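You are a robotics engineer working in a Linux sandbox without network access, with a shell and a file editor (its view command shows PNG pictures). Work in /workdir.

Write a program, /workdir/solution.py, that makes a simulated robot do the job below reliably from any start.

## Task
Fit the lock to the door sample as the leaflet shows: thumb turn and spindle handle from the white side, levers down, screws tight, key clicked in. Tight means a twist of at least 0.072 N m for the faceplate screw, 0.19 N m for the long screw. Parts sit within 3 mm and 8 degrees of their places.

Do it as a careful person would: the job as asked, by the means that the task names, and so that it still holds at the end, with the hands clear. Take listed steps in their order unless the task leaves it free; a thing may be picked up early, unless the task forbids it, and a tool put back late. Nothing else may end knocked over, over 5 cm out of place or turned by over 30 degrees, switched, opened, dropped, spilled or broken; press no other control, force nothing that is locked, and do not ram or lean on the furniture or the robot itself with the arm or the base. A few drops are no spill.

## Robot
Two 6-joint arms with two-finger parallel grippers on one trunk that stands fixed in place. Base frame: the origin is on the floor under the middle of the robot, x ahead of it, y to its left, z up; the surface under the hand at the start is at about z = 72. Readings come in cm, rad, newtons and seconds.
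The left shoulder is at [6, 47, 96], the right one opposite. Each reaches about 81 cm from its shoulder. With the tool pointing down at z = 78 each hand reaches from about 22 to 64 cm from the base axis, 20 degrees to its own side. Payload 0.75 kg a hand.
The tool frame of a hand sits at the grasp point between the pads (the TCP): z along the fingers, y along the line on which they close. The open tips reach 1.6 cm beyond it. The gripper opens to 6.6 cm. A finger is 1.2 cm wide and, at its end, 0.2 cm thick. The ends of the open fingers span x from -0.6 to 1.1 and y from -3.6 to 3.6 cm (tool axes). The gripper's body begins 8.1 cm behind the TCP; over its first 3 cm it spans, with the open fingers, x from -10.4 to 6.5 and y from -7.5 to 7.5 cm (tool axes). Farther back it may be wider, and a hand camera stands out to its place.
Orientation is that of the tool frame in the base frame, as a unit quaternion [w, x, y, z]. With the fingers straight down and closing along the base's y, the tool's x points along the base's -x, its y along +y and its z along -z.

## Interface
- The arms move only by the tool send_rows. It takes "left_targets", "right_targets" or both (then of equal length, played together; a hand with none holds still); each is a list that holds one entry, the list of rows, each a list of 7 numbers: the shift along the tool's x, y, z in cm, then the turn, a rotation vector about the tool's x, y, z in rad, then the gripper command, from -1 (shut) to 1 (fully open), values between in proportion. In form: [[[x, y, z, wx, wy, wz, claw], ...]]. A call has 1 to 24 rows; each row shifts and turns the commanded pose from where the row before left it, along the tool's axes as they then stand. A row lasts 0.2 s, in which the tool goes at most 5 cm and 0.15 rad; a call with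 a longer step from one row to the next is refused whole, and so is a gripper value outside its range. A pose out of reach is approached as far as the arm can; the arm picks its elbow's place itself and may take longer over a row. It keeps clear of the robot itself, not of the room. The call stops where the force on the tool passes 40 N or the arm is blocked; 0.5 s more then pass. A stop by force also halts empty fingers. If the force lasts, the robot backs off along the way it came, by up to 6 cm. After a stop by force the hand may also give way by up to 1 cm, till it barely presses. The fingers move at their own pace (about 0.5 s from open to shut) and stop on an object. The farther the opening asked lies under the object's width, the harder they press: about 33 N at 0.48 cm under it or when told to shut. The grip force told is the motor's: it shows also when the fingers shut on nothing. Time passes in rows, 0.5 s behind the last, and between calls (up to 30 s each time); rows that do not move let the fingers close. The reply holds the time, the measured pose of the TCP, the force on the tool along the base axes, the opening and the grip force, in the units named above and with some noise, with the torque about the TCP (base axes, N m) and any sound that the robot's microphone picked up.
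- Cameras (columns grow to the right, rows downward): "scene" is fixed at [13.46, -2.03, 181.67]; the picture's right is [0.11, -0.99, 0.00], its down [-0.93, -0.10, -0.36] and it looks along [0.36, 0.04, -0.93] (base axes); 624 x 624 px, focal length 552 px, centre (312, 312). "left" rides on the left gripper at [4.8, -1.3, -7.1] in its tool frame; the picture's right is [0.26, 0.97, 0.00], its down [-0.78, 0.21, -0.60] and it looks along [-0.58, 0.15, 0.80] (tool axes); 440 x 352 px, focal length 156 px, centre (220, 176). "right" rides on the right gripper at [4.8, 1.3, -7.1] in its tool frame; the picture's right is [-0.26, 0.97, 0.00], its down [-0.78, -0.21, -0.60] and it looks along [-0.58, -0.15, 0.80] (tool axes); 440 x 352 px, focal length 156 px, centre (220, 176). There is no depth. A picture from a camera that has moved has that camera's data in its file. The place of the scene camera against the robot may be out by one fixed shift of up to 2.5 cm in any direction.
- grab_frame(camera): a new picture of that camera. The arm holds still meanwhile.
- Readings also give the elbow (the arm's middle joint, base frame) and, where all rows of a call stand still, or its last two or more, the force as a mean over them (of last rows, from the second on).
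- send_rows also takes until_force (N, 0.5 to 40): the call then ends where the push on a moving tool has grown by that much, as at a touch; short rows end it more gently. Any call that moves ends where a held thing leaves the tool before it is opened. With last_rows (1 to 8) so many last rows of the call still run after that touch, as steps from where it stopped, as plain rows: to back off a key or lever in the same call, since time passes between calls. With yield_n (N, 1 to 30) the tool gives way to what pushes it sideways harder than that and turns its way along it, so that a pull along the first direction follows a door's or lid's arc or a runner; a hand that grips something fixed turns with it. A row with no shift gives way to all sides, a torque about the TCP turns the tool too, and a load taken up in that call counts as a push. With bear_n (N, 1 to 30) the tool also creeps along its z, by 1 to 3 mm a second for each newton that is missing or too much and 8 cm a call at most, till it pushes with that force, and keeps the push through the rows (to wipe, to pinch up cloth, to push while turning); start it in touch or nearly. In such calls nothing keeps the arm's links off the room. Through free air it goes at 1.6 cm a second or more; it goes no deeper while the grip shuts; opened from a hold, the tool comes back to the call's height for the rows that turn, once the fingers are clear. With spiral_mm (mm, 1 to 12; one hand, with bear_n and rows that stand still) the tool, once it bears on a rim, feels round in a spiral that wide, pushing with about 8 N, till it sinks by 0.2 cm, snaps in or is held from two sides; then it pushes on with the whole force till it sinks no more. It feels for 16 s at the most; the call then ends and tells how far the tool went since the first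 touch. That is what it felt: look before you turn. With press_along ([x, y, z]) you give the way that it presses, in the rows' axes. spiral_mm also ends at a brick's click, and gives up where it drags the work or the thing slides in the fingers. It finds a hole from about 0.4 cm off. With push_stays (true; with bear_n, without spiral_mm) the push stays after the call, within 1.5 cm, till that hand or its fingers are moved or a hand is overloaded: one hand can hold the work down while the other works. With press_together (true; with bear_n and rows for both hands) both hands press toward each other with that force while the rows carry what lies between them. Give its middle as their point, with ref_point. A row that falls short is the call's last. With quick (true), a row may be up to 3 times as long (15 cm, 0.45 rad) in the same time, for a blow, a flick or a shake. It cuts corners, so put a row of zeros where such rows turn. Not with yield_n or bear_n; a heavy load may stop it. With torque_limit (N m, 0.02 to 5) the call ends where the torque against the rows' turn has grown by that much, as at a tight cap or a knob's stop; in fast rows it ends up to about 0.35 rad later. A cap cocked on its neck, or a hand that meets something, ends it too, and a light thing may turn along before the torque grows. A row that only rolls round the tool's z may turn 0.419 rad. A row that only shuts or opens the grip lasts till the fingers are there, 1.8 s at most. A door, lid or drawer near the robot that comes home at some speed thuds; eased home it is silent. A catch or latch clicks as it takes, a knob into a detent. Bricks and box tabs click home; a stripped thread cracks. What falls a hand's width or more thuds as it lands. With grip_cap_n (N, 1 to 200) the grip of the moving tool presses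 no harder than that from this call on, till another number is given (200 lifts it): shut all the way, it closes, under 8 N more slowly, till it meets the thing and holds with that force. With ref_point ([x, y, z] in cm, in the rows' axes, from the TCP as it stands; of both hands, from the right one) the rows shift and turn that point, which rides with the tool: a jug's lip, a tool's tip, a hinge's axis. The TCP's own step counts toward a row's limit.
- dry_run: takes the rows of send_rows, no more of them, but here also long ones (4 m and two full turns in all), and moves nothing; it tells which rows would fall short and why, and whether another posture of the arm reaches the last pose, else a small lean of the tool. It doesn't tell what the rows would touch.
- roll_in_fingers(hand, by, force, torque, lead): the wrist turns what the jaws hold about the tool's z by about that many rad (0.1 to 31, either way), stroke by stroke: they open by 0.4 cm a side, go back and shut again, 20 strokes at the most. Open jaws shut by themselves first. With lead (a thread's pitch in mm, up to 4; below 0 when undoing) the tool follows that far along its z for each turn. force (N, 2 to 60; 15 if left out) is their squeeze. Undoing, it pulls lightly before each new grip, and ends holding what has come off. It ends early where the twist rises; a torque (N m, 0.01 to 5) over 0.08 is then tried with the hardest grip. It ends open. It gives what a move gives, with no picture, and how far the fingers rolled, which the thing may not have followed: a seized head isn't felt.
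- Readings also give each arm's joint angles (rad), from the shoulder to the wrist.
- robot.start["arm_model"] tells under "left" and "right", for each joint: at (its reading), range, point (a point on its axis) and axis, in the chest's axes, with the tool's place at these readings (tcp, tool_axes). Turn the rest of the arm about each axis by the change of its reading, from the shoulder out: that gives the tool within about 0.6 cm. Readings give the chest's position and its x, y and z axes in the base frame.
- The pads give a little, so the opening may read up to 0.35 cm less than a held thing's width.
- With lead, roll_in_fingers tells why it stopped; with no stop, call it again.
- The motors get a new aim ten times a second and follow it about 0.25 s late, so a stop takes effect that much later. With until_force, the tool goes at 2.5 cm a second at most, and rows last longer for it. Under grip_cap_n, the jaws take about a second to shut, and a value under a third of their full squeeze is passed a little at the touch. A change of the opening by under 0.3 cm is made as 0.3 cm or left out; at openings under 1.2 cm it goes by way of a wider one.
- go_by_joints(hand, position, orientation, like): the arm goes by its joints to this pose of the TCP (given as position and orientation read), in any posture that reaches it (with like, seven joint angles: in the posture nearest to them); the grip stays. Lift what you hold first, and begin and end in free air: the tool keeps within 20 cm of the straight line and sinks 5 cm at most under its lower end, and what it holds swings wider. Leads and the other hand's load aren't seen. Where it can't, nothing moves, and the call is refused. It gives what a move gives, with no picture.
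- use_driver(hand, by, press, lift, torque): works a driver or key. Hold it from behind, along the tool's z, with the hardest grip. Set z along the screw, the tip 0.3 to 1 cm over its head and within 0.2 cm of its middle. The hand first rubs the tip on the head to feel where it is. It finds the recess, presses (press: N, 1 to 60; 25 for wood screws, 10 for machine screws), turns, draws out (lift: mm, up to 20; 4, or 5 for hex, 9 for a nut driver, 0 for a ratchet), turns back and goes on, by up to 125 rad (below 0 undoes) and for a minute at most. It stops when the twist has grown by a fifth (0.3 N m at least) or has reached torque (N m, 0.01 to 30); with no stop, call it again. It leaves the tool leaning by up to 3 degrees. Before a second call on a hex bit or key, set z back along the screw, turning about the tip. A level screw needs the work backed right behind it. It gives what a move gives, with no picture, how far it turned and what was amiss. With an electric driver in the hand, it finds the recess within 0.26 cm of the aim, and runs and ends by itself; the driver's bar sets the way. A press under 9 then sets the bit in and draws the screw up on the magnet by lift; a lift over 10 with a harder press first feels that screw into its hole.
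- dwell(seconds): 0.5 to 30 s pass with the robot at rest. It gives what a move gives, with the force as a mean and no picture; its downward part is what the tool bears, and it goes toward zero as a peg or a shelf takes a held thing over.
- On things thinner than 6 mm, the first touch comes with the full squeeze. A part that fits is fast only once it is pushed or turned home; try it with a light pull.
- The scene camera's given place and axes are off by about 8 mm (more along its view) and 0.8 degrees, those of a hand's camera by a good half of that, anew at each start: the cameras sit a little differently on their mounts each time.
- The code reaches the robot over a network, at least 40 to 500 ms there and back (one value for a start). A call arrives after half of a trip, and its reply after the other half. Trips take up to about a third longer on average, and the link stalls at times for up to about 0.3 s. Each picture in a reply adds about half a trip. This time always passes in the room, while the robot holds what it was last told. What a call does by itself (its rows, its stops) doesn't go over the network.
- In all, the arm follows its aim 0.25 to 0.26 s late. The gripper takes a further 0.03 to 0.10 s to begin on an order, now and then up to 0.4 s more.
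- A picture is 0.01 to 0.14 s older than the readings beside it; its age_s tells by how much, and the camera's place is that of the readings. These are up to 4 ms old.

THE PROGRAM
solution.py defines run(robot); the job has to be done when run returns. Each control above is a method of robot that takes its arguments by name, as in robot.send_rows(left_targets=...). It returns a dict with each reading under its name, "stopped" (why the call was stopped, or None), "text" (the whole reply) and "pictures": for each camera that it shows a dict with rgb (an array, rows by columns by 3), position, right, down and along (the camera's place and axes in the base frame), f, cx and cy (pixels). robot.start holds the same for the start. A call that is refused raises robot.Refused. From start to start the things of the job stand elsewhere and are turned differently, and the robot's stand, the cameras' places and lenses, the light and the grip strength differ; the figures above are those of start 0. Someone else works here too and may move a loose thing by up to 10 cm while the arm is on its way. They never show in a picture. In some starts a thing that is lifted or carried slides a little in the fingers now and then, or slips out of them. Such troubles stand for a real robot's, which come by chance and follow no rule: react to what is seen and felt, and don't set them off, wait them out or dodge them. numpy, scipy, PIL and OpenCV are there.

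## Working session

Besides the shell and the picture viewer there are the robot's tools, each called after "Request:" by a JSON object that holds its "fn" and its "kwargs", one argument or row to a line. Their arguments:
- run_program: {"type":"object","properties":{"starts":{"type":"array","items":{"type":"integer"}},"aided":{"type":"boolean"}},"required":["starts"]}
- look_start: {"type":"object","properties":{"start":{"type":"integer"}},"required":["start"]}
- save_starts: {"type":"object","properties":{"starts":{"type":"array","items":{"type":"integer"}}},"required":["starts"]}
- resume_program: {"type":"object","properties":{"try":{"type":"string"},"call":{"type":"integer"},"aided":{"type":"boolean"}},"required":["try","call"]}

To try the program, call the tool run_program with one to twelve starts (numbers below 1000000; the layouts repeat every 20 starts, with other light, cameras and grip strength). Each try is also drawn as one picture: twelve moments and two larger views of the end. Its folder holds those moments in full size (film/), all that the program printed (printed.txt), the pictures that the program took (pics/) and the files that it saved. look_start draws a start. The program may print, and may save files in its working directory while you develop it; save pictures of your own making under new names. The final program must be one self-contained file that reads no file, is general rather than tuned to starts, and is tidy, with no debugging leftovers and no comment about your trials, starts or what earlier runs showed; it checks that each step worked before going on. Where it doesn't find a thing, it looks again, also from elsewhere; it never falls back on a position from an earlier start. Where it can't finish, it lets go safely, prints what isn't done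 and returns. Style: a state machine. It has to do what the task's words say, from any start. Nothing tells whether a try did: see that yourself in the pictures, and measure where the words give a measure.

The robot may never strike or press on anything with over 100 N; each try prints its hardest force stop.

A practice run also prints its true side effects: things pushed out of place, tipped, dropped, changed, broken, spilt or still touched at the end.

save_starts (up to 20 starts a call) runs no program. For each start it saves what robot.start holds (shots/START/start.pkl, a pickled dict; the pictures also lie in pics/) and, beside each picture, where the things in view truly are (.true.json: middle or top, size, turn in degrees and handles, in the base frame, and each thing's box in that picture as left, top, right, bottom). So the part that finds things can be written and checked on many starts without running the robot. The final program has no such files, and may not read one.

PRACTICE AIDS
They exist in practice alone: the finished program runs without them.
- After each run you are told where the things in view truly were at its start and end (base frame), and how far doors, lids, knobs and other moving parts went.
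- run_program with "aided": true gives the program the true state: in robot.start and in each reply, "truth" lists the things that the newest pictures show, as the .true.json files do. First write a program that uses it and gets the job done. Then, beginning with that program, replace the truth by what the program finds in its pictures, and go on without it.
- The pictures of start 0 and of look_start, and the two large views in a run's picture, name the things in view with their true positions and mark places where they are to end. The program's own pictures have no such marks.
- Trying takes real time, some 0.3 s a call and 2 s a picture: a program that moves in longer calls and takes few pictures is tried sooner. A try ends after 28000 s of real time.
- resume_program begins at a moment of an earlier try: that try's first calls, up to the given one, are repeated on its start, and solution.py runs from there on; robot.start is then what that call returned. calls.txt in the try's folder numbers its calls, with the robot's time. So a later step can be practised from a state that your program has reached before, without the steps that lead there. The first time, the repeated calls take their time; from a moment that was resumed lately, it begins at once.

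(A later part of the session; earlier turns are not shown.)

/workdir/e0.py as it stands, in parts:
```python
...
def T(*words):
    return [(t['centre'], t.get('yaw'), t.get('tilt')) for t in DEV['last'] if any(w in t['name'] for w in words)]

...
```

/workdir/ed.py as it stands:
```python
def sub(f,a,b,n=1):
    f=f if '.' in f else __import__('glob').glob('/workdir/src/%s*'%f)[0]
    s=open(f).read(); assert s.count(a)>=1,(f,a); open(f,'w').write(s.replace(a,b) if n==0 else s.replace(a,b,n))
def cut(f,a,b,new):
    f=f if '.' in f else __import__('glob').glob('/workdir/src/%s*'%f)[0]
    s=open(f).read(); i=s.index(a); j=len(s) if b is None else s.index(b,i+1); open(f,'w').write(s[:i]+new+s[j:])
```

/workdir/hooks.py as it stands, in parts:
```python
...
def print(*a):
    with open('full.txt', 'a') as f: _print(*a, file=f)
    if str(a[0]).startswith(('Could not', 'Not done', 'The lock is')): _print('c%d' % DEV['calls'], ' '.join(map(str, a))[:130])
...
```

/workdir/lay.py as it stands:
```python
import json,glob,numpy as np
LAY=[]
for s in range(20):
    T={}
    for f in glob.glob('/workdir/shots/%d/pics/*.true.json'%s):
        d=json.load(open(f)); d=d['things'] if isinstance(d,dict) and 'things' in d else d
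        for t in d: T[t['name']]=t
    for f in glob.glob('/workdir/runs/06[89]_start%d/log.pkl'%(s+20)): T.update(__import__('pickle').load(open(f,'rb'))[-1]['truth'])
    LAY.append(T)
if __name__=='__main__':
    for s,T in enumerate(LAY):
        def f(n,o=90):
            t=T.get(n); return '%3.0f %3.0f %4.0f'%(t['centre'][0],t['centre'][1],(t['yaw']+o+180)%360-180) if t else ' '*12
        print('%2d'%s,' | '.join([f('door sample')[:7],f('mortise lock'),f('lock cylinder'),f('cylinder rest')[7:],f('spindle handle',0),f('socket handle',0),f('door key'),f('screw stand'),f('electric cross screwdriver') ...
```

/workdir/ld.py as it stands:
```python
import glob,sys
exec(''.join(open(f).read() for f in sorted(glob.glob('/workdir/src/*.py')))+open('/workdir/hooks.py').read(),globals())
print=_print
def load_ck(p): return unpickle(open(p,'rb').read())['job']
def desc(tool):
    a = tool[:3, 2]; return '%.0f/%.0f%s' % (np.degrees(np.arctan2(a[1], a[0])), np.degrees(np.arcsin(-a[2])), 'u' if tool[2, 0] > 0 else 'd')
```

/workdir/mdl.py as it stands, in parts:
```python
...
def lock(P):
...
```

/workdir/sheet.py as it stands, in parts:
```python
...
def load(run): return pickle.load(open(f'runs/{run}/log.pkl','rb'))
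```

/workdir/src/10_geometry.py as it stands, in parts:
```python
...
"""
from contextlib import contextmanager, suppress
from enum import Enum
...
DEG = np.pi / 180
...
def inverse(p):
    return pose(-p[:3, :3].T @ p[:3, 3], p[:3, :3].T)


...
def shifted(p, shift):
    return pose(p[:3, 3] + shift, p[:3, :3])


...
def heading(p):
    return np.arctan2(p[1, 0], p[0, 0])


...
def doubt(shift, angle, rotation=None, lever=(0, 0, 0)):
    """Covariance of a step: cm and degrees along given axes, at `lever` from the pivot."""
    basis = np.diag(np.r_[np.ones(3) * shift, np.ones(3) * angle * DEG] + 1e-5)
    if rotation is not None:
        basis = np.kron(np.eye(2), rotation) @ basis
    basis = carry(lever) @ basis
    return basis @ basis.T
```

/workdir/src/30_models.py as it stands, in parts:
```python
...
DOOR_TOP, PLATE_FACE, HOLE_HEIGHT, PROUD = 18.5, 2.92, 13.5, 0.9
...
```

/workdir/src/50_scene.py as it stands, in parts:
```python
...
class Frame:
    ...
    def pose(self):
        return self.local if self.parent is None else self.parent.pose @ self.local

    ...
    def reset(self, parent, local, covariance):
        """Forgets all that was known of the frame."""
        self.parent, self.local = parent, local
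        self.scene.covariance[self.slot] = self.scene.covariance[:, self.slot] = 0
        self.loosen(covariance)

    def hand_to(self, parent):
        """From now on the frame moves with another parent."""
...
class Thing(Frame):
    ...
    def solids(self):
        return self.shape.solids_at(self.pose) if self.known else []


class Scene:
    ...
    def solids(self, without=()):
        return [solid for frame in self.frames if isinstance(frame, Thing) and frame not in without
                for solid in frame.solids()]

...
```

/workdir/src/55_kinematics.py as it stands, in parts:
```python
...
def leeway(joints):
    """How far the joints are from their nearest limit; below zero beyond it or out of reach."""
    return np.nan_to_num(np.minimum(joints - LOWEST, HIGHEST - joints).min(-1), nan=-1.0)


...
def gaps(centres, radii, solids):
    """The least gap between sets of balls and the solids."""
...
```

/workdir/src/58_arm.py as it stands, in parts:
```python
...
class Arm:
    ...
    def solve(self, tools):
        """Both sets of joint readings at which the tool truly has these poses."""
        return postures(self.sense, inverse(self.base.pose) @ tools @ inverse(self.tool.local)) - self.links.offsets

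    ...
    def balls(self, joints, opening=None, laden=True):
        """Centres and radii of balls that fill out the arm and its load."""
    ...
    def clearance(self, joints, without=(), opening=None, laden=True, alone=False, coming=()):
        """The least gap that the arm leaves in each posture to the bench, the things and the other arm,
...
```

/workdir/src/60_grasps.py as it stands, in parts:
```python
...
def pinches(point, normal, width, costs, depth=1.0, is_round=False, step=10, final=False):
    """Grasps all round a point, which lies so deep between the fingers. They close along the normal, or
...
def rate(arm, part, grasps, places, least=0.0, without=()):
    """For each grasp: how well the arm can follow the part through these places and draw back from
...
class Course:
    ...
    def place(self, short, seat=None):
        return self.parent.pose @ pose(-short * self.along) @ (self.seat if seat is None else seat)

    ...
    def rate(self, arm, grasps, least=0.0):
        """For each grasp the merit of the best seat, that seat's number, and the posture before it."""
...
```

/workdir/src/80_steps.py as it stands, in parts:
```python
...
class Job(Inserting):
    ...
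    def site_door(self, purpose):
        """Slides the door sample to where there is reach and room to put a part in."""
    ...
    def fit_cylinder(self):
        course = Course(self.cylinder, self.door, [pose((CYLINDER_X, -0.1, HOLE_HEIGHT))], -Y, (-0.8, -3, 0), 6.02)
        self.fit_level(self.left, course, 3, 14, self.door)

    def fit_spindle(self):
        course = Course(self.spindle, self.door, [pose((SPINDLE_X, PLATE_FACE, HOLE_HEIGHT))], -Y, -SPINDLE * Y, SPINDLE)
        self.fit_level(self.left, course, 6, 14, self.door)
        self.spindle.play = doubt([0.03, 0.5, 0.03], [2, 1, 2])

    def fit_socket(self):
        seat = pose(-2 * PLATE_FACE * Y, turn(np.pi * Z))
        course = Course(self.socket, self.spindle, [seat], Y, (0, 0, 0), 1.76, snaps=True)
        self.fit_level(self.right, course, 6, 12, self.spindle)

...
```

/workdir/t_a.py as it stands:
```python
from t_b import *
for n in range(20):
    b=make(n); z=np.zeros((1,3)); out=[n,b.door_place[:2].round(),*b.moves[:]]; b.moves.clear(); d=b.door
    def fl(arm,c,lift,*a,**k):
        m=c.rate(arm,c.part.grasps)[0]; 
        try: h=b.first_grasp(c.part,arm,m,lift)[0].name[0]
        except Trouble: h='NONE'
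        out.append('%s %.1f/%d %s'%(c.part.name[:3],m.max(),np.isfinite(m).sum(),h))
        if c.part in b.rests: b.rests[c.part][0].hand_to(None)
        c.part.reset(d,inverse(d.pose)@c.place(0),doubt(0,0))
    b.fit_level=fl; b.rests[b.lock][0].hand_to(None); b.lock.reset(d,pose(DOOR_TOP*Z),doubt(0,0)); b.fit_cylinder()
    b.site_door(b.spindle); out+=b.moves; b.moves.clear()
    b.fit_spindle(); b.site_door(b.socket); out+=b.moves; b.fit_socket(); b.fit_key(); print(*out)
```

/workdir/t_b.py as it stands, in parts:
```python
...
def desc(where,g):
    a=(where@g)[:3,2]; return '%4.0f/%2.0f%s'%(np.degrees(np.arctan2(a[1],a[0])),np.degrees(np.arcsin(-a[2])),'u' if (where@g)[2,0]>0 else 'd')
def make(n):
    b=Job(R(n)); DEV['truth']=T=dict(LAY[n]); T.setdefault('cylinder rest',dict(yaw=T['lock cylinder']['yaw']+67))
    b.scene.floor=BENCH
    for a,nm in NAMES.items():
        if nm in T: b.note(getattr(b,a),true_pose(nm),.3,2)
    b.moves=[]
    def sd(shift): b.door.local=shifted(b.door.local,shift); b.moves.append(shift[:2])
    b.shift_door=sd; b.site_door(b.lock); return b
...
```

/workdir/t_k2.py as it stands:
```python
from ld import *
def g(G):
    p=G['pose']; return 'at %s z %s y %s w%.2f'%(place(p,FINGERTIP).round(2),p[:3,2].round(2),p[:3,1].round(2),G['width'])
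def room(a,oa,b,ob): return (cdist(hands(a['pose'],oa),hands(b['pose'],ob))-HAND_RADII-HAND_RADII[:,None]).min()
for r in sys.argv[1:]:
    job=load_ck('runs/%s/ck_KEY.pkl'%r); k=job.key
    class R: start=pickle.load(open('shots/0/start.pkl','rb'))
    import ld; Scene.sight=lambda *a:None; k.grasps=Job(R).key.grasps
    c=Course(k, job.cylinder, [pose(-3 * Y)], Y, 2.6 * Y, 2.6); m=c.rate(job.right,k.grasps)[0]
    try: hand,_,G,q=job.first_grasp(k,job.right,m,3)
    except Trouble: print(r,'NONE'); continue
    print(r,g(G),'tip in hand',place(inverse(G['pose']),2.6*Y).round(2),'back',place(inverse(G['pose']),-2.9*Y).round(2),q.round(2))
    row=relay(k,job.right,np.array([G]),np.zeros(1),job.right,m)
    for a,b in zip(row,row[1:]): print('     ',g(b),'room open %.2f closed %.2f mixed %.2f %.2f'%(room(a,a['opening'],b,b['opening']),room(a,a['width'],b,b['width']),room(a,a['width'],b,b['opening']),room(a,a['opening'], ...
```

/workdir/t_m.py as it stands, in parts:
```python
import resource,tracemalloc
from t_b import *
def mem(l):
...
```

```bash
cd /workdir && python3 - <<'E'
from ed import *
sub('10','from contextlib','import re\nfrom contextlib')
E
python3 t_k2.py 089_start113 089_start117 089_start111 078_start94 089_start119 > o1.txt 2>&1 &
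cd /workdir && time python3 t_a.py; wait; cat o1.txt
```

```text
0 [52.  0.] [-13.   0.] cyl 5.6/45 l spi 6.0/45 l soc 5.9/45 r key 5.6/45 r
1 [52. -5.] [-14.   0.] cyl 5.6/45 l spi 6.0/45 l soc 5.9/45 r key 5.6/45 r
2 [57.  5.] [-8.  0.] cyl 5.6/45 l [3. 0.] spi 5.6/45 l soc 4.2/32 r key 5.5/45 r
3 [57.  0.] [-11.   1.] cyl 5.6/45 l [6. 0.] spi 5.1/44 l soc 4.8/43 r key 5.6/45 r
4 [57. -5.] [-9.  1.] cyl 5.6/45 l [5. 0.] spi 4.1/29 l soc 5.1/45 r key 5.6/45 r
5 [57.  5.] [-15.   0.] cyl 5.6/45 l spi 6.0/45 l soc 5.9/45 r key 5.6/45 NONE
6 [52. 10.] [-7. -1.] cyl 5.6/45 l spi 6.0/45 l soc 5.3/44 r key 5.6/45 r
7 [57. -5.] [-13.  -2.] cyl 5.6/45 l spi 5.9/45 l soc 6.0/42 r key 5.6/45 r
8 [57. -5.] [-9.  1.] cyl 5.6/45 l spi 5.5/45 l soc 6.0/45 r key 5.6/45 r
9 [52.  0.] [-11.   0.] cyl 5.6/45 l spi 6.0/45 l soc 5.9/45 r key 5.6/45 r
10 [57.  5.] [-8.  0.] cyl 5.6/45 l spi 6.0/45 l soc 4.8/34 r key 5.6/45 r
11 [52.  0.] [-4. -4.] cyl 5.6/45 l spi 5.5/45 l soc 6.0/45 r key 5.6/45 r
12 [52.  0.] [-6. -1.] cyl 5.6/45 l spi 6.0/45 l soc 5.9/45 r key 5.6/45 r
13 [57. -5.] [-15.   0.] cyl 5.6/45 l spi 6.0/45 l soc 6.0/45 r key 5.6/45 r
14 [57.  5.] [-14.   2.] cyl 5.6/45 l spi 6.0/45 l soc 5.9/45 r key 5.6/45 r
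15 [52.  5.] [-10.   0.] cyl 5.6/45 l spi 6.0/45 l soc 5.9/45 r key 5.6/45 r
16 [62.  5.] [-13.   0.] cyl 5.6/45 l [9. 1.] spi 3.8/24 l [-6.  0.] soc 4.0/27 r key 5.4/45 r
17 [57.  0.] [-11.  -2.] cyl 5.6/45 l spi 6.0/45 l soc 5.9/45 r key 5.6/45 r
18 [57. -5.] [-11.   0.] cyl 5.6/45 l [-3.  0.] spi 6.0/45 l soc 6.0/45 r key 5.6/45 r
19 [57.  5.] [-15.   0.] cyl 5.6/45 l spi 6.0/45 l soc 5.9/45 r key 5.6/45 r
089_start113 at [ 0.68 -0.01 -0.57] z [ 0.76  0.16 -0.63] y [-0.12  0.99  0.1 ] w5.40 tip in hand [0.35 2.72 0.63] back [ 0.35 -2.72 -0.23] [ 0.44  0.99  1.23 -1.23  0.17  1.45]
      at [0.  0.9 0. ] z [-0.97 -0.26  0.  ] y [-0. -0. -1.] w0.22 room open 1.55 closed 0.81 mixed 0.96 1.33
      at [ 0.   -1.72 -0.06] z [ 0.    0.82 -0.57] y [1. 0. 0.] w2.55 room open 1.64 closed 1.36 mixed 1.35 1.65
089_start117 at [ 0.04 -1.75 -0.08] z [ 0.41  0.46 -0.79] y [-0.91  0.2  -0.35] w2.55 tip in hand [-3.46  0.89  3.01] back [ 1.3  -0.22  0.5 ] [ 0.31  0.98  1.08  0.69  0.64 -1.73]
      at [0.  1.6 0. ] z [ 0.71 -0.71  0.  ] y [-0. -0. -1.] w0.22 room open 2.31 closed 2.10 mixed 2.08 2.36
      at [ 0.   -1.72 -0.06] z [ 0.    0.82 -0.57] y [1. 0. 0.] w2.55 room open 2.92 closed 2.42 mixed 2.81 2.54
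089_start111 at [ 0.04 -1.77 -0.09] z [ 0.41  0.31 -0.86] y [-0.91  0.14 -0.38] w2.55 tip in hand [-3.78  0.61  2.37] back [ 1.38 -0.15  0.66] [ 0.37  0.96  1.05  0.21  0.62 -1.2 ]
      at [0.  1.6 0. ] z [ 0.71 -0.71  0.  ] y [-0. -0. -1.] w0.22 room open 2.45 closed 2.23 mixed 2.20 2.52
      at [ 0.   -1.72 -0.06] z [ 0.    0.82 -0.57] y [1. 0. 0.] w2.55 room open 2.92 closed 2.42 mixed 2.81 2.54
078_start94 at [ 0.32 -0.15 -0.38] z [ 0.64  0.   -0.77] y [0. 1. 0.] w5.40 tip in hand [0.35 2.75 0.6 ] back [ 0.35 -2.75  0.6 ] [ 0.46  0.98  1.1   0.38  0.4  -0.46]
      at [0.  0.9 0. ] z [-0.97 -0.26  0.  ] y [-0. -0. -1.] w0.22 room open 1.32 closed 0.65 mixed 0.80 1.12
      at [ 0.   -1.72 -0.06] z [ 0.    0.82 -0.57] y [1. 0. 0.] w2.55 room open 1.64 closed 1.36 mixed 1.35 1.65
089_start119 at [ 0.  -1.8 -0.1] z [ 0. -0. -1.] y [1. 0. 0.] w2.55 tip in hand [4.75 0.   1.  ] back [-0.75  0.    1.  ] [ 0.55  1.    0.85 -0.03  1.35  1.61]
      at [0.  1.6 0. ] z [-0.71 -0.71  0.  ] y [0. 0. 1.] w0.22 room open 2.89 closed 2.54 mixed 2.56 2.93
      at [ 0.   -1.72 -0.06] z [ 0.    0.82 -0.57] y [1. 0. 0.] w2.55 room open 2.92 closed 2.42 mixed 2.81 2.54
real	1m28.707s
user	1m47.209s
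sys	0m0.684s
```

```bash
cd /workdir && cat > t_k3.py <<'E'
from t_b import *
for n in map(int,sys.argv[1:]):
    b=make(n); d=b.door
    def fl(arm,c,lift,*a,**k):
        if c.part in b.rests: b.rests[c.part][0].hand_to(None)
        c.part.reset(d,inverse(d.pose)@c.place(0),doubt(0,0))
    b.fit_level=fl; b.rests[b.lock][0].hand_to(None); b.lock.reset(d,pose(DOOR_TOP*Z),doubt(0,0)); b.fit_cylinder()
    b.site_door(b.spindle); b.fit_spindle(); b.site_door(b.socket); b.fit_socket()
    k=b.key; print(n,k.pose[:2,3].round(),'%4.0f'%np.degrees(heading(k.pose)))
    fam={'len':lambda sk:pinches((0,-.15,0),Y,5.4,{-sk:0,sk:0},.6-2.75*np.sin(sk*DEG),step=5),'len.9':lambda sk:pinches((0,-.15,0),Y,5.4,{-sk:0,sk:0},.9-2.75*np.sin(sk*DEG),step=5),
      'head':lambda sk:pinches((0,-1.8,0),X,2.55,{-sk-15:0,sk+15:0},.9,step=5),'blade':lambda sk:pinches((0,1.4,0),X,.88,{-sk-30:0,sk+30:0},.9,step=5),'flat':lambda sk:pinches((0,1.5,0),Z,.5,{-sk-15:0,sk+15:0},1.1,step=5)}
    for f,mk in fam.items():
        out=[]
        for sk in range(0,31,5):
            G=mk(sk); m,j=rate(b.right,k,G,[shifted(k.pose,3*Z),k.pose]); i=m.argmax()
            out.append('%d: %.1f %s'%(sk,m[i],desc(k.pose,G['pose'][i])) if np.isfinite(m[i]) else '%d: -'%sk)
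        print('  ',f,' | '.join(out))
E
python3 t_k3.py 5 13 14
```

```text
5 [ 67. -17.]   -3
   len 0: - | 5: - | 10: - | 15: - | 20: - | 25: - | 30: -
   len.9 0: - | 5: - | 10: - | 15: - | 20: - | 25: - | 30: -
   head 0: - | 5: - | 10: - | 15: - | 20: - | 25: - | 30: -
   blade 0: - | 5: - | 10: - | 15: - | 20: - | 25: - | 30: -
   flat 0: - | 5: - | 10: - | 15: - | 20: - | 25: - | 30: -
13 [ 70. -20.]    4
   len 0: 2.8    4/30d | 5: 2.8   11/45d | 10: 2.5   18/44d | 15: - | 20: - | 25: - | 30: -
   len.9 0: 3.0    4/45d | 5: 2.9   11/45d | 10: 2.7   19/49u | 15: - | 20: - | 25: - | 30: -
   head 0: - | 5: - | 10: - | 15: - | 20: - | 25: - | 30: -
   blade 0: - | 5: - | 10: 2.5   21/48d | 15: 2.2    9/45u | 20: 2.7   35/27d | 25: 2.1   26/28d | 30: 1.9    7/30u
   flat 0: - | 5: - | 10: - | 15: 2.7    9/30d | 20: 2.7    4/35d | 25: 2.7    4/40d | 30: 2.9    9/45d
14 [ 66. -13.]   36
   len 0: 3.2   36/50d | 5: 3.3   28/50d | 10: 3.0   21/49d | 15: 2.0   15/43d | 20: - | 25: - | 30: -
   len.9 0: 3.3   36/50d | 5: 3.4   28/50d | 10: 3.2   21/49d | 15: 2.5   15/43d | 20: 1.6   12/33d | 25: - | 30: -
   head 0: - | 5: - | 10: - | 15: - | 20: - | 25: - | 30: -
   blade 0: - | 5: 2.8   29/55u | 10: 2.9   36/50d | 15: 2.7    9/38u | 20: 2.8   10/32d | 25: 2.8   14/28d | 30: 2.2   42/29d
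   flat 0: - | 5: - | 10: - | 15: 2.9   11/30d | 20: 3.0   11/35d | 25: 3.1   11/40d | 30: 3.2   11/45u
```

```bash
cd /workdir && cat >> t_k3.py <<'E'
    if n==5:
      arm=b.right
      for f,mk in fam.items():
        for sk in range(0,26,5):
            G=mk(sk); T=k.pose@G['pose']; J=arm.solve(np.stack([pose(3*Z)@T,T,T@pose(-3.5*Z)],1)); L=leeway(J).min(-1); w,i=np.nonzero(L>-.05)
            if not len(i): continue
            gap=arm.clearance(J[w,i],[k],G['opening'][i,None],laden=False,alone=True).min(-1); o=[]
            for a in np.argsort(-gap)[:6:2]:
                c,r=arm.balls(J[w[a],i[a]],G['opening'][i[a]],False); nm=min([t for t in b.scene.frames if isinstance(t,Thing) and t.known and t is not k],key=lambda t:gaps(c,r,t.solids()).min()).name
                o.append('%.2f %s lee %.2f %s'%(gap[a],desc(k.pose,G['pose'][i[a]]),L[w[a],i[a]],nm))
            print(f,sk,' | '.join(o))
E
python3 t_k3.py 5 | tail -n +7; python3 - <<'E'
import pickle; s=pickle.load(open('/workdir/shots/5/start.pkl','rb')); m=s['arm_model']['right']; print([j['range'] for j in (m['joints'] if 'joints' in m else m)])
E
grep -h 'out of reach' runs/08*/full.txt | cut -c1-330 | head -8
```

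```text
len 0 0.30   -3/55d lee -0.03 driver | 0.13   -3/50d lee 0.01 tool block | -0.19   -3/55u lee -0.01 tool block
len 5 -0.35  -10/45d lee -0.03 tool block | -0.51  -11/50u lee -0.05 tool block | -0.65    7/60u lee -0.02 driver
len 10 -1.25   14/54d lee 0.04 driver | -1.45   14/54u lee 0.05 driver | -1.51   16/59u lee 0.01 driver
len 15 -1.12   25/57d lee 0.01 driver | -1.71   25/57u lee 0.03 driver | -1.78   20/48d lee 0.07 tool block
len 20 -1.79   27/46d lee 0.07 tool block | -2.12   24/42d lee 0.01 tool block | -2.31   27/46u lee 0.08 tool block
len 25 -2.21   28/36d lee 0.08 tool block | -2.50   30/40u lee 0.08 driver | -2.72   28/36u lee 0.08 tool block
len.9 0 0.30   -3/55d lee -0.02 driver | -0.06   -3/50d lee 0.02 tool block | -0.36   -3/55u lee 0.00 tool block
len.9 5 0.00  -11/50d lee -0.05 tool block | -0.41  -10/45d lee -0.02 tool block | -0.65    7/60u lee -0.00 driver
len.9 10 -1.39   14/54d lee 0.05 driver | -1.50   11/44d lee 0.09 tool block | -1.59   12/49u lee 0.08 driver
len.9 15 -1.28   25/57d lee 0.02 driver | -1.83   20/48d lee 0.08 driver | -1.87   25/57u lee 0.04 driver
len.9 20 -1.99   27/46d lee 0.09 tool block | -2.32   24/42d lee 0.10 tool block | -2.51   27/46u lee 0.09 tool block
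len.9 25 -2.29   28/36d lee 0.09 tool block | -2.50   30/40u lee 0.09 driver | -2.70   28/36u lee 0.06 tool block
head 0 -2.23   64/48u lee -0.01 driver | -2.33   68/38d lee -0.03 tool block | -2.35   64/48d lee -0.00 driver
head 5 -2.22   60/42d lee 0.04 tool block | -2.42   23/68u lee -0.04 driver | -2.71   57/46d lee 0.05 driver
head 10 -0.24    8/65d lee -0.03 driver | -0.95   17/63d lee 0.01 driver | -2.31   17/63u lee 0.03 driver
head 15 0.08   -3/60u lee -0.02 rest | -0.75    6/60d lee 0.03 driver | -1.44   14/59d lee 0.06 driver
head 20 -0.06   -3/55u lee 0.03 rest | -0.07  -10/55u lee -0.02 rest | -0.59    4/55d lee 0.07 driver
head 25 -0.19   -3/50u lee 0.06 rest | -0.20  -15/49u lee -0.02 rest | -0.20   -9/50u lee 0.02 rest
blade 0 0.47   14/59d lee -0.02 tool block | -0.03   21/57d lee 0.02 tool block | -1.78   33/52d lee -0.03 driver
blade 5 0.32    4/55d lee -0.02 tool block | -0.27   11/54d lee 0.02 tool block | -0.78   17/52d lee 0.05 tool block
blade 10 0.40   -3/50u lee -0.03 rest | -0.25    3/50d lee 0.01 tool block | -0.91    9/49d lee 0.05 tool block
blade 15 0.33   -8/45u lee -0.05 rest | 0.04   -3/45u lee -0.00 tool block | -0.55   -8/45d lee -0.02 driver
blade 20 0.28   -7/40u lee -0.03 rest | 0.14  -11/39d lee -0.04 driver | -0.59    1/40d lee 0.03 tool block
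blade 25 0.24   -6/35u lee -0.02 rest | -0.36  -10/34d lee -0.03 tool block | -0.43    0/35d lee 0.03 tool block
flat 0 -2.50    7/15d lee -0.03 tool block | -2.50   12/15d lee -0.01 tool block | -3.42   17/15d lee 0.01 tool block
flat 5 -1.44    2/20d lee -0.02 tool block | -1.52    7/20u lee 0.01 tool block | -2.33   12/20d lee 0.03 tool block
flat 10 -0.37   -3/25d lee -0.02 tool block | -0.70    2/25d lee 0.01 tool block | -1.47    7/25d lee 0.04 tool block
flat 15 0.51   -8/30d lee -0.04 rest | 0.14   -3/30d lee -0.00 tool block | -0.69    2/30d lee 0.03 tool block
flat 20 0.54   -8/35d lee -0.03 rest | -0.75    2/35d lee 0.04 tool block | -1.43   17/35u lee 0.10 tool block
flat 25 0.58   -8/40u lee -0.03 rest | -0.68    2/40d lee 0.04 tool block | -0.95   17/40d lee 0.10 tool block
  [205] right hand out of reach, approached as far as the arm can: row 8 (row 8: the arm can't take that pose from this posture; short by 0.5 cm and 0.052 rad)
  [579] right hand out of reach, approached as far as the arm can: row 4 (row 4: the arm can't take that pose from this posture; short by 0.8 cm and 0.052 rad)
  [368] right hand out of reach, approached as far as the arm can: row 22 (row 22: the arm can't take that pose from this posture; short by 1.3 cm and 0.122 rad)
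  [217] right hand out of reach, approached as far as the arm can: row 7 (row 7: the arm can't take that pose from this posture; short by 0.3 cm and 0.052 rad)
  [390] right hand out of reach, approached as far as the arm can: row 11 (row 11: the arm can't take that pose from this posture; short by 1.4 cm and 0.07 rad)
  [203] right hand out of reach, approached as far as the arm can: row 6 (row 6: the arm can't take that pose from this posture; short by 1.5 cm and 0.105 rad)Traceback (most recent call last):
  File "<stdin>", line 1, in <module>
TypeError: string indices must be integers, not 'str'
```

```bash
cd /workdir && python3 - <<'E'
import pickle; s=pickle.load(open('/workdir/shots/5/start.pkl','rb')); m=s['arm_model']['right']; print({k:v for k,v in m.items() if k in ('range','at')}); print(s['text'][-700:])
E
grep -rn 'HIGHEST = \|^HI\b\|HI *=' old *.py | cut -c1-160 | head
```

```text
{'at': [1.07111, 0.3831, 0.0, 1.04126, -0.0007, 1.73311, 1.06727], 'range': [[-3.05433, 3.05433], [-1.81514, 1.22173], [0.0, 0.0], [0.03491, 3.10669], [-3.05433, 3.05433], [-1.8326, 2.19911], [-3.05433, 3.05433]]}
sition: [32.15, 14.61, 101.42]
left_orientation: [-0.006, 0.001, 1.0, 0.006]
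left_contact_force: [0.3, -0.4, -0.4]
left_ft_torque: [-0.01, -0.01, 0.01]
left_grip_width: 6.59
left_grip_force: 0.0
left_joint angles: [0.892, 0.209, 0.0, 1.45, 0.002, 1.497, 0.888]
left_elbow: [13.62, 37.6, 124.1]
right_position: [28.12, -6.55, 106.0]
right_orientation: [-0.003, -0.002, 1.0, -0.007]
right_contact_force: [0.4, 0.2, -0.1]
right_ft_torque: [-0.01, 0.06, 0.01]
right_grip_width: 6.59
right_grip_force: 0.0
right_joint angles: [1.072, 0.382, 0.0, 1.042, 0.0, 1.733, 1.068]
right_elbow: [14.0, -32.27, 121.6]
chest position: [-0.01, 0.0, 96.0]
chest axes: [[1.0, 0.0, 0.0], [0.0, 1.0, 0.0], [0.0, 0.0, 1.0]]
old/src_051/55_kinematics.py:10:HIGHEST = np.array([2.9, 1.15, 2.75, 2.95, 1.9, 2.95])
old/src_a/55_kinematics.py:10:HIGHEST = np.array([2.9, 1.15, 2.75, 2.95, 1.9, 2.95])
old/src_077/55_kinematics.py:10:HIGHEST = np.array([2.9, 1.15, 2.75, 2.95, 1.9, 2.95])
old/src_089/55_kinematics.py:10:HIGHEST = np.array([2.9, 1.15, 2.75, 2.95, 1.9, 2.95])
kin.py:18:LO=np.array([-3.054,-1.815,0.3,-3.054,-1.83,-3.054]);HI=np.array([3.054,1.22,3.1,3.054,2.199,3.054])
solution.py:1005:HIGHEST = np.array([2.9, 1.15, 2.75, 2.95, 1.9, 2.95])
```

```bash
cd /workdir && ls && wc -l src/* && cat mk.py && cat e0.py && free -g && nproc
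```

```text
bot.py
cylP.pkl
dev.py
e0.py
e1.py
e2.py
e3.py
ed.py
fl.py
fs.py
hooks.py
kin.py
lay.py
ld.py
lg.sh
main.py
mdl.py
mk.py
mont.py
o1.txt
o2.txt
old
p.py
pics
runs
sheet.py
shots
solution.py
src
start0
t_a.py
t_b.py
t_c.py
t_d.py
t_f.py
t_h.py
t_k.py
t_k2.py
t_k3.py
t_l.py
t_m.py
t_p.py
t_q.py
t_r.py
t_s.py
t_s2.py
t_x.py
v
zs.py
   111 src/10_geometry.py
   162 src/20_shape.py
   237 src/30_models.py
   246 src/40_vision.py
   100 src/45_search.py
   141 src/50_scene.py
    87 src/55_kinematics.py
   414 src/58_arm.py
   213 src/60_grasps.py
   216 src/70_bench.py
   168 src/75_hands.py
   163 src/78_fitting.py
   274 src/80_steps.py
    83 src/90_machine.py
  2615 total
import sys,glob,base64,pickle,re
# mk.py [exp.py] [runs/NNN/ck_name.pkl ...]  -> solution.py ; no args -> final build
src=''.join(open(f).read() for f in sorted(glob.glob('/workdir/src/*.py')))
if len(sys.argv)>1:
    res={}
    for p in sys.argv[2:]:
        if '/' not in p: r,s,n=p.split(':'); p='runs/%03d_start%s/ck_%s.pkl'%(int(r),s,n)
        run,name=re.match(r'(.*)/ck_(.*)\.pkl',p).groups()
        l=[l for l in open(run+'/full.txt') if l.startswith('== '+name+' ')][-1]; print(run,l.strip())
        res[float(re.search(r't=([\d.]+)',l).group(1))]=base64.b64encode(open(p,'rb').read()).decode()
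    src+=open('/workdir/hooks.py').read()+'\n\n'+open('/workdir/e0.py').read()+open(sys.argv[1]).read()+'\nRESUME='+repr(res)+'\n'
compile(src,'solution.py','exec'); open('/workdir/solution.py','w').write(src)
DEV['last'] = []
def T(*words):
    return [(t['centre'], t.get('yaw'), t.get('tilt')) for t in DEV['last'] if any(w in t['name'] for w in words)]

def zoom(arm, point, name, r=40):
    p = arm.look(); u, v = p.project(np.asarray(point))[0].astype(int); u, v = np.clip(u, r, 440 - r), np.clip(v, r, 352 - r)
    im = cv2.resize(p.rgb[v - r:v + r, u - r:u + r].astype(np.uint8), (400, 400), interpolation=cv2.INTER_CUBIC)
    cv2.imwrite('%s.png' % name, im[:, :, ::-1])

def reshape(job):
    class R: start = {**job.robot.start, 'pictures': {a.name: a.lens for a in job.scene.arms}}
    keep = dict(DEV); sight, Scene.sight = Scene.sight, lambda *a: None; new = Job(R); Scene.sight = sight
    for a, b in zip(job.scene.frames, new.scene.frames):
        if isinstance(a, Thing):
            for k in ('shape', 'grasps', 'weight', 'centre', 'stances'):
                if hasattr(b, k): setattr(a, k, getattr(b, k))
    for k, v in new.__dict__.items(): job.__dict__.setdefault(k, v)
    job.door.shape = door_shape(job.lock.parent is job.door)

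def logged(cls, name, after):
    f = getattr(cls, name)
    def g(self, *a, **k):
        r = f(self, *a, **k)
        try: t = after(self, r, *a)
        except Exception as e: t = ' HOOK %s %r' % (name, e)
        if t: print(t)
        return r
    setattr(cls, name, g)

def desc(tool):
    a = tool[:3, 2]; return '%.0f/%.0f%s' % (np.degrees(np.arctan2(a[1], a[0])), np.degrees(np.arcsin(-a[2])), 'u' if tool[2, 0] > 0 else 'd')

logged(Arm, 'haul', lambda s, r, *a, **k: ' haul left %.2f' % r)
logged(Handling, 'take', lambda s, r, arm, part, grasp, q: ' took %s %s w%.2f %s q%s' % (arm.name[0], part.name, arm.opening, desc(arm.tool.pose), arm.joints.round(1)))
_follow2 = Arm.follow
def _f2(self, targets, pace=4.0, **k):
    before = DEV['course'].miss() if pace < .1 else None; r = _follow2(self, targets, pace, **k)
    if pace < .1: c = DEV['course']; print(' enter', before + [0, 0, c.entry], c.miss() + [0, 0, c.entry], desc(self.tool.pose))
    return r
Arm.follow = _f2
logged(Course, '__init__', lambda s, r, *a, **k: DEV.update(course=s))
logged(Job, 'stir', lambda s, r, c, *a: ' stirred %s -> %s' % (a[0], c.miss()))
logged(Bench, 'see', lambda s, r, arms, *t: t[-1] is s.lock and s.lock.parent is s.door and len(t) == 2 and ' lock at %s' % fmt(difference(s.lock.local, pose(DOOR_TOP * Z))))
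def quiet(arm, *words):
    arm.look(); return T(*words)
_lean2 = Arm.lean
def _l2(self, goal, way, force=np.zeros(3)):
    r = _lean2(self, goal, way, force)
    if DEV.get('each'): DEV['each'](self)
    if DEV.get('course') and self.load is DEV['course'].part:
        m = DEV['course'].miss(); DEV.setdefault('trail', []).append('%.2f@%.0f(%.0f,%.0f)' % (-m[2], np.linalg.norm(force), 10 * m[0], 10 * m[1]))
    return r
Arm.lean = _l2
def trailed(name):
    f = getattr(Job, name)
    def g(self, course, *a, **k):
        DEV['trail'] = []
        try: return f(self, course, *a, **k)
        finally: print(' ' + name, ' '.join(DEV['trail']))
    setattr(Job, name, g)
trailed('slide'); trailed('press'); trailed('draw_bit')
def _tr(self, *a):
    Exception.__init__(self, *a); print(' TROUBLE c%d' % DEV['calls'], *a, '<', ' '.join(f.name for f in traceback.extract_stack()[-2::-1] if len(f.name) > 3 and f.name[0] not in '_<')[:70])
Trouble.__init__ = _tr
logged(Job, 'oversee', lambda s, r, *a: not r and ' BLIND')
logged(Job, 'note', lambda s, r, t, w, *a: ' noted %s %s %.0f' % (t.name, w[:3, 3].round(1), np.degrees(heading(w))))
logged(Job, 'shift_door', lambda s, r, v: ' shifted %s -> %s' % (v[:2], s.door.pose[:2, 3]))
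logged(Job, 'squeeze', lambda s, r, c: ' squeezed %s' % c.miss())
logged(Job, 'regain', lambda s, r, a: ' regain %s' % r)
logged(Job, 'fit_level', lambda s, r, a, c, *x, **k: ' final %s' % c.miss())
logged(Job, 'send_home', lambda s, r, c, *a: ' seat %s %s' % (c.miss(), [t[0] for t in T(c.part.name.split()[0], 'door s')]))
               total        used        free      shared  buff/cache   available
Mem:               3           0           3           0           0           3
Swap:              0           0           0
2
```

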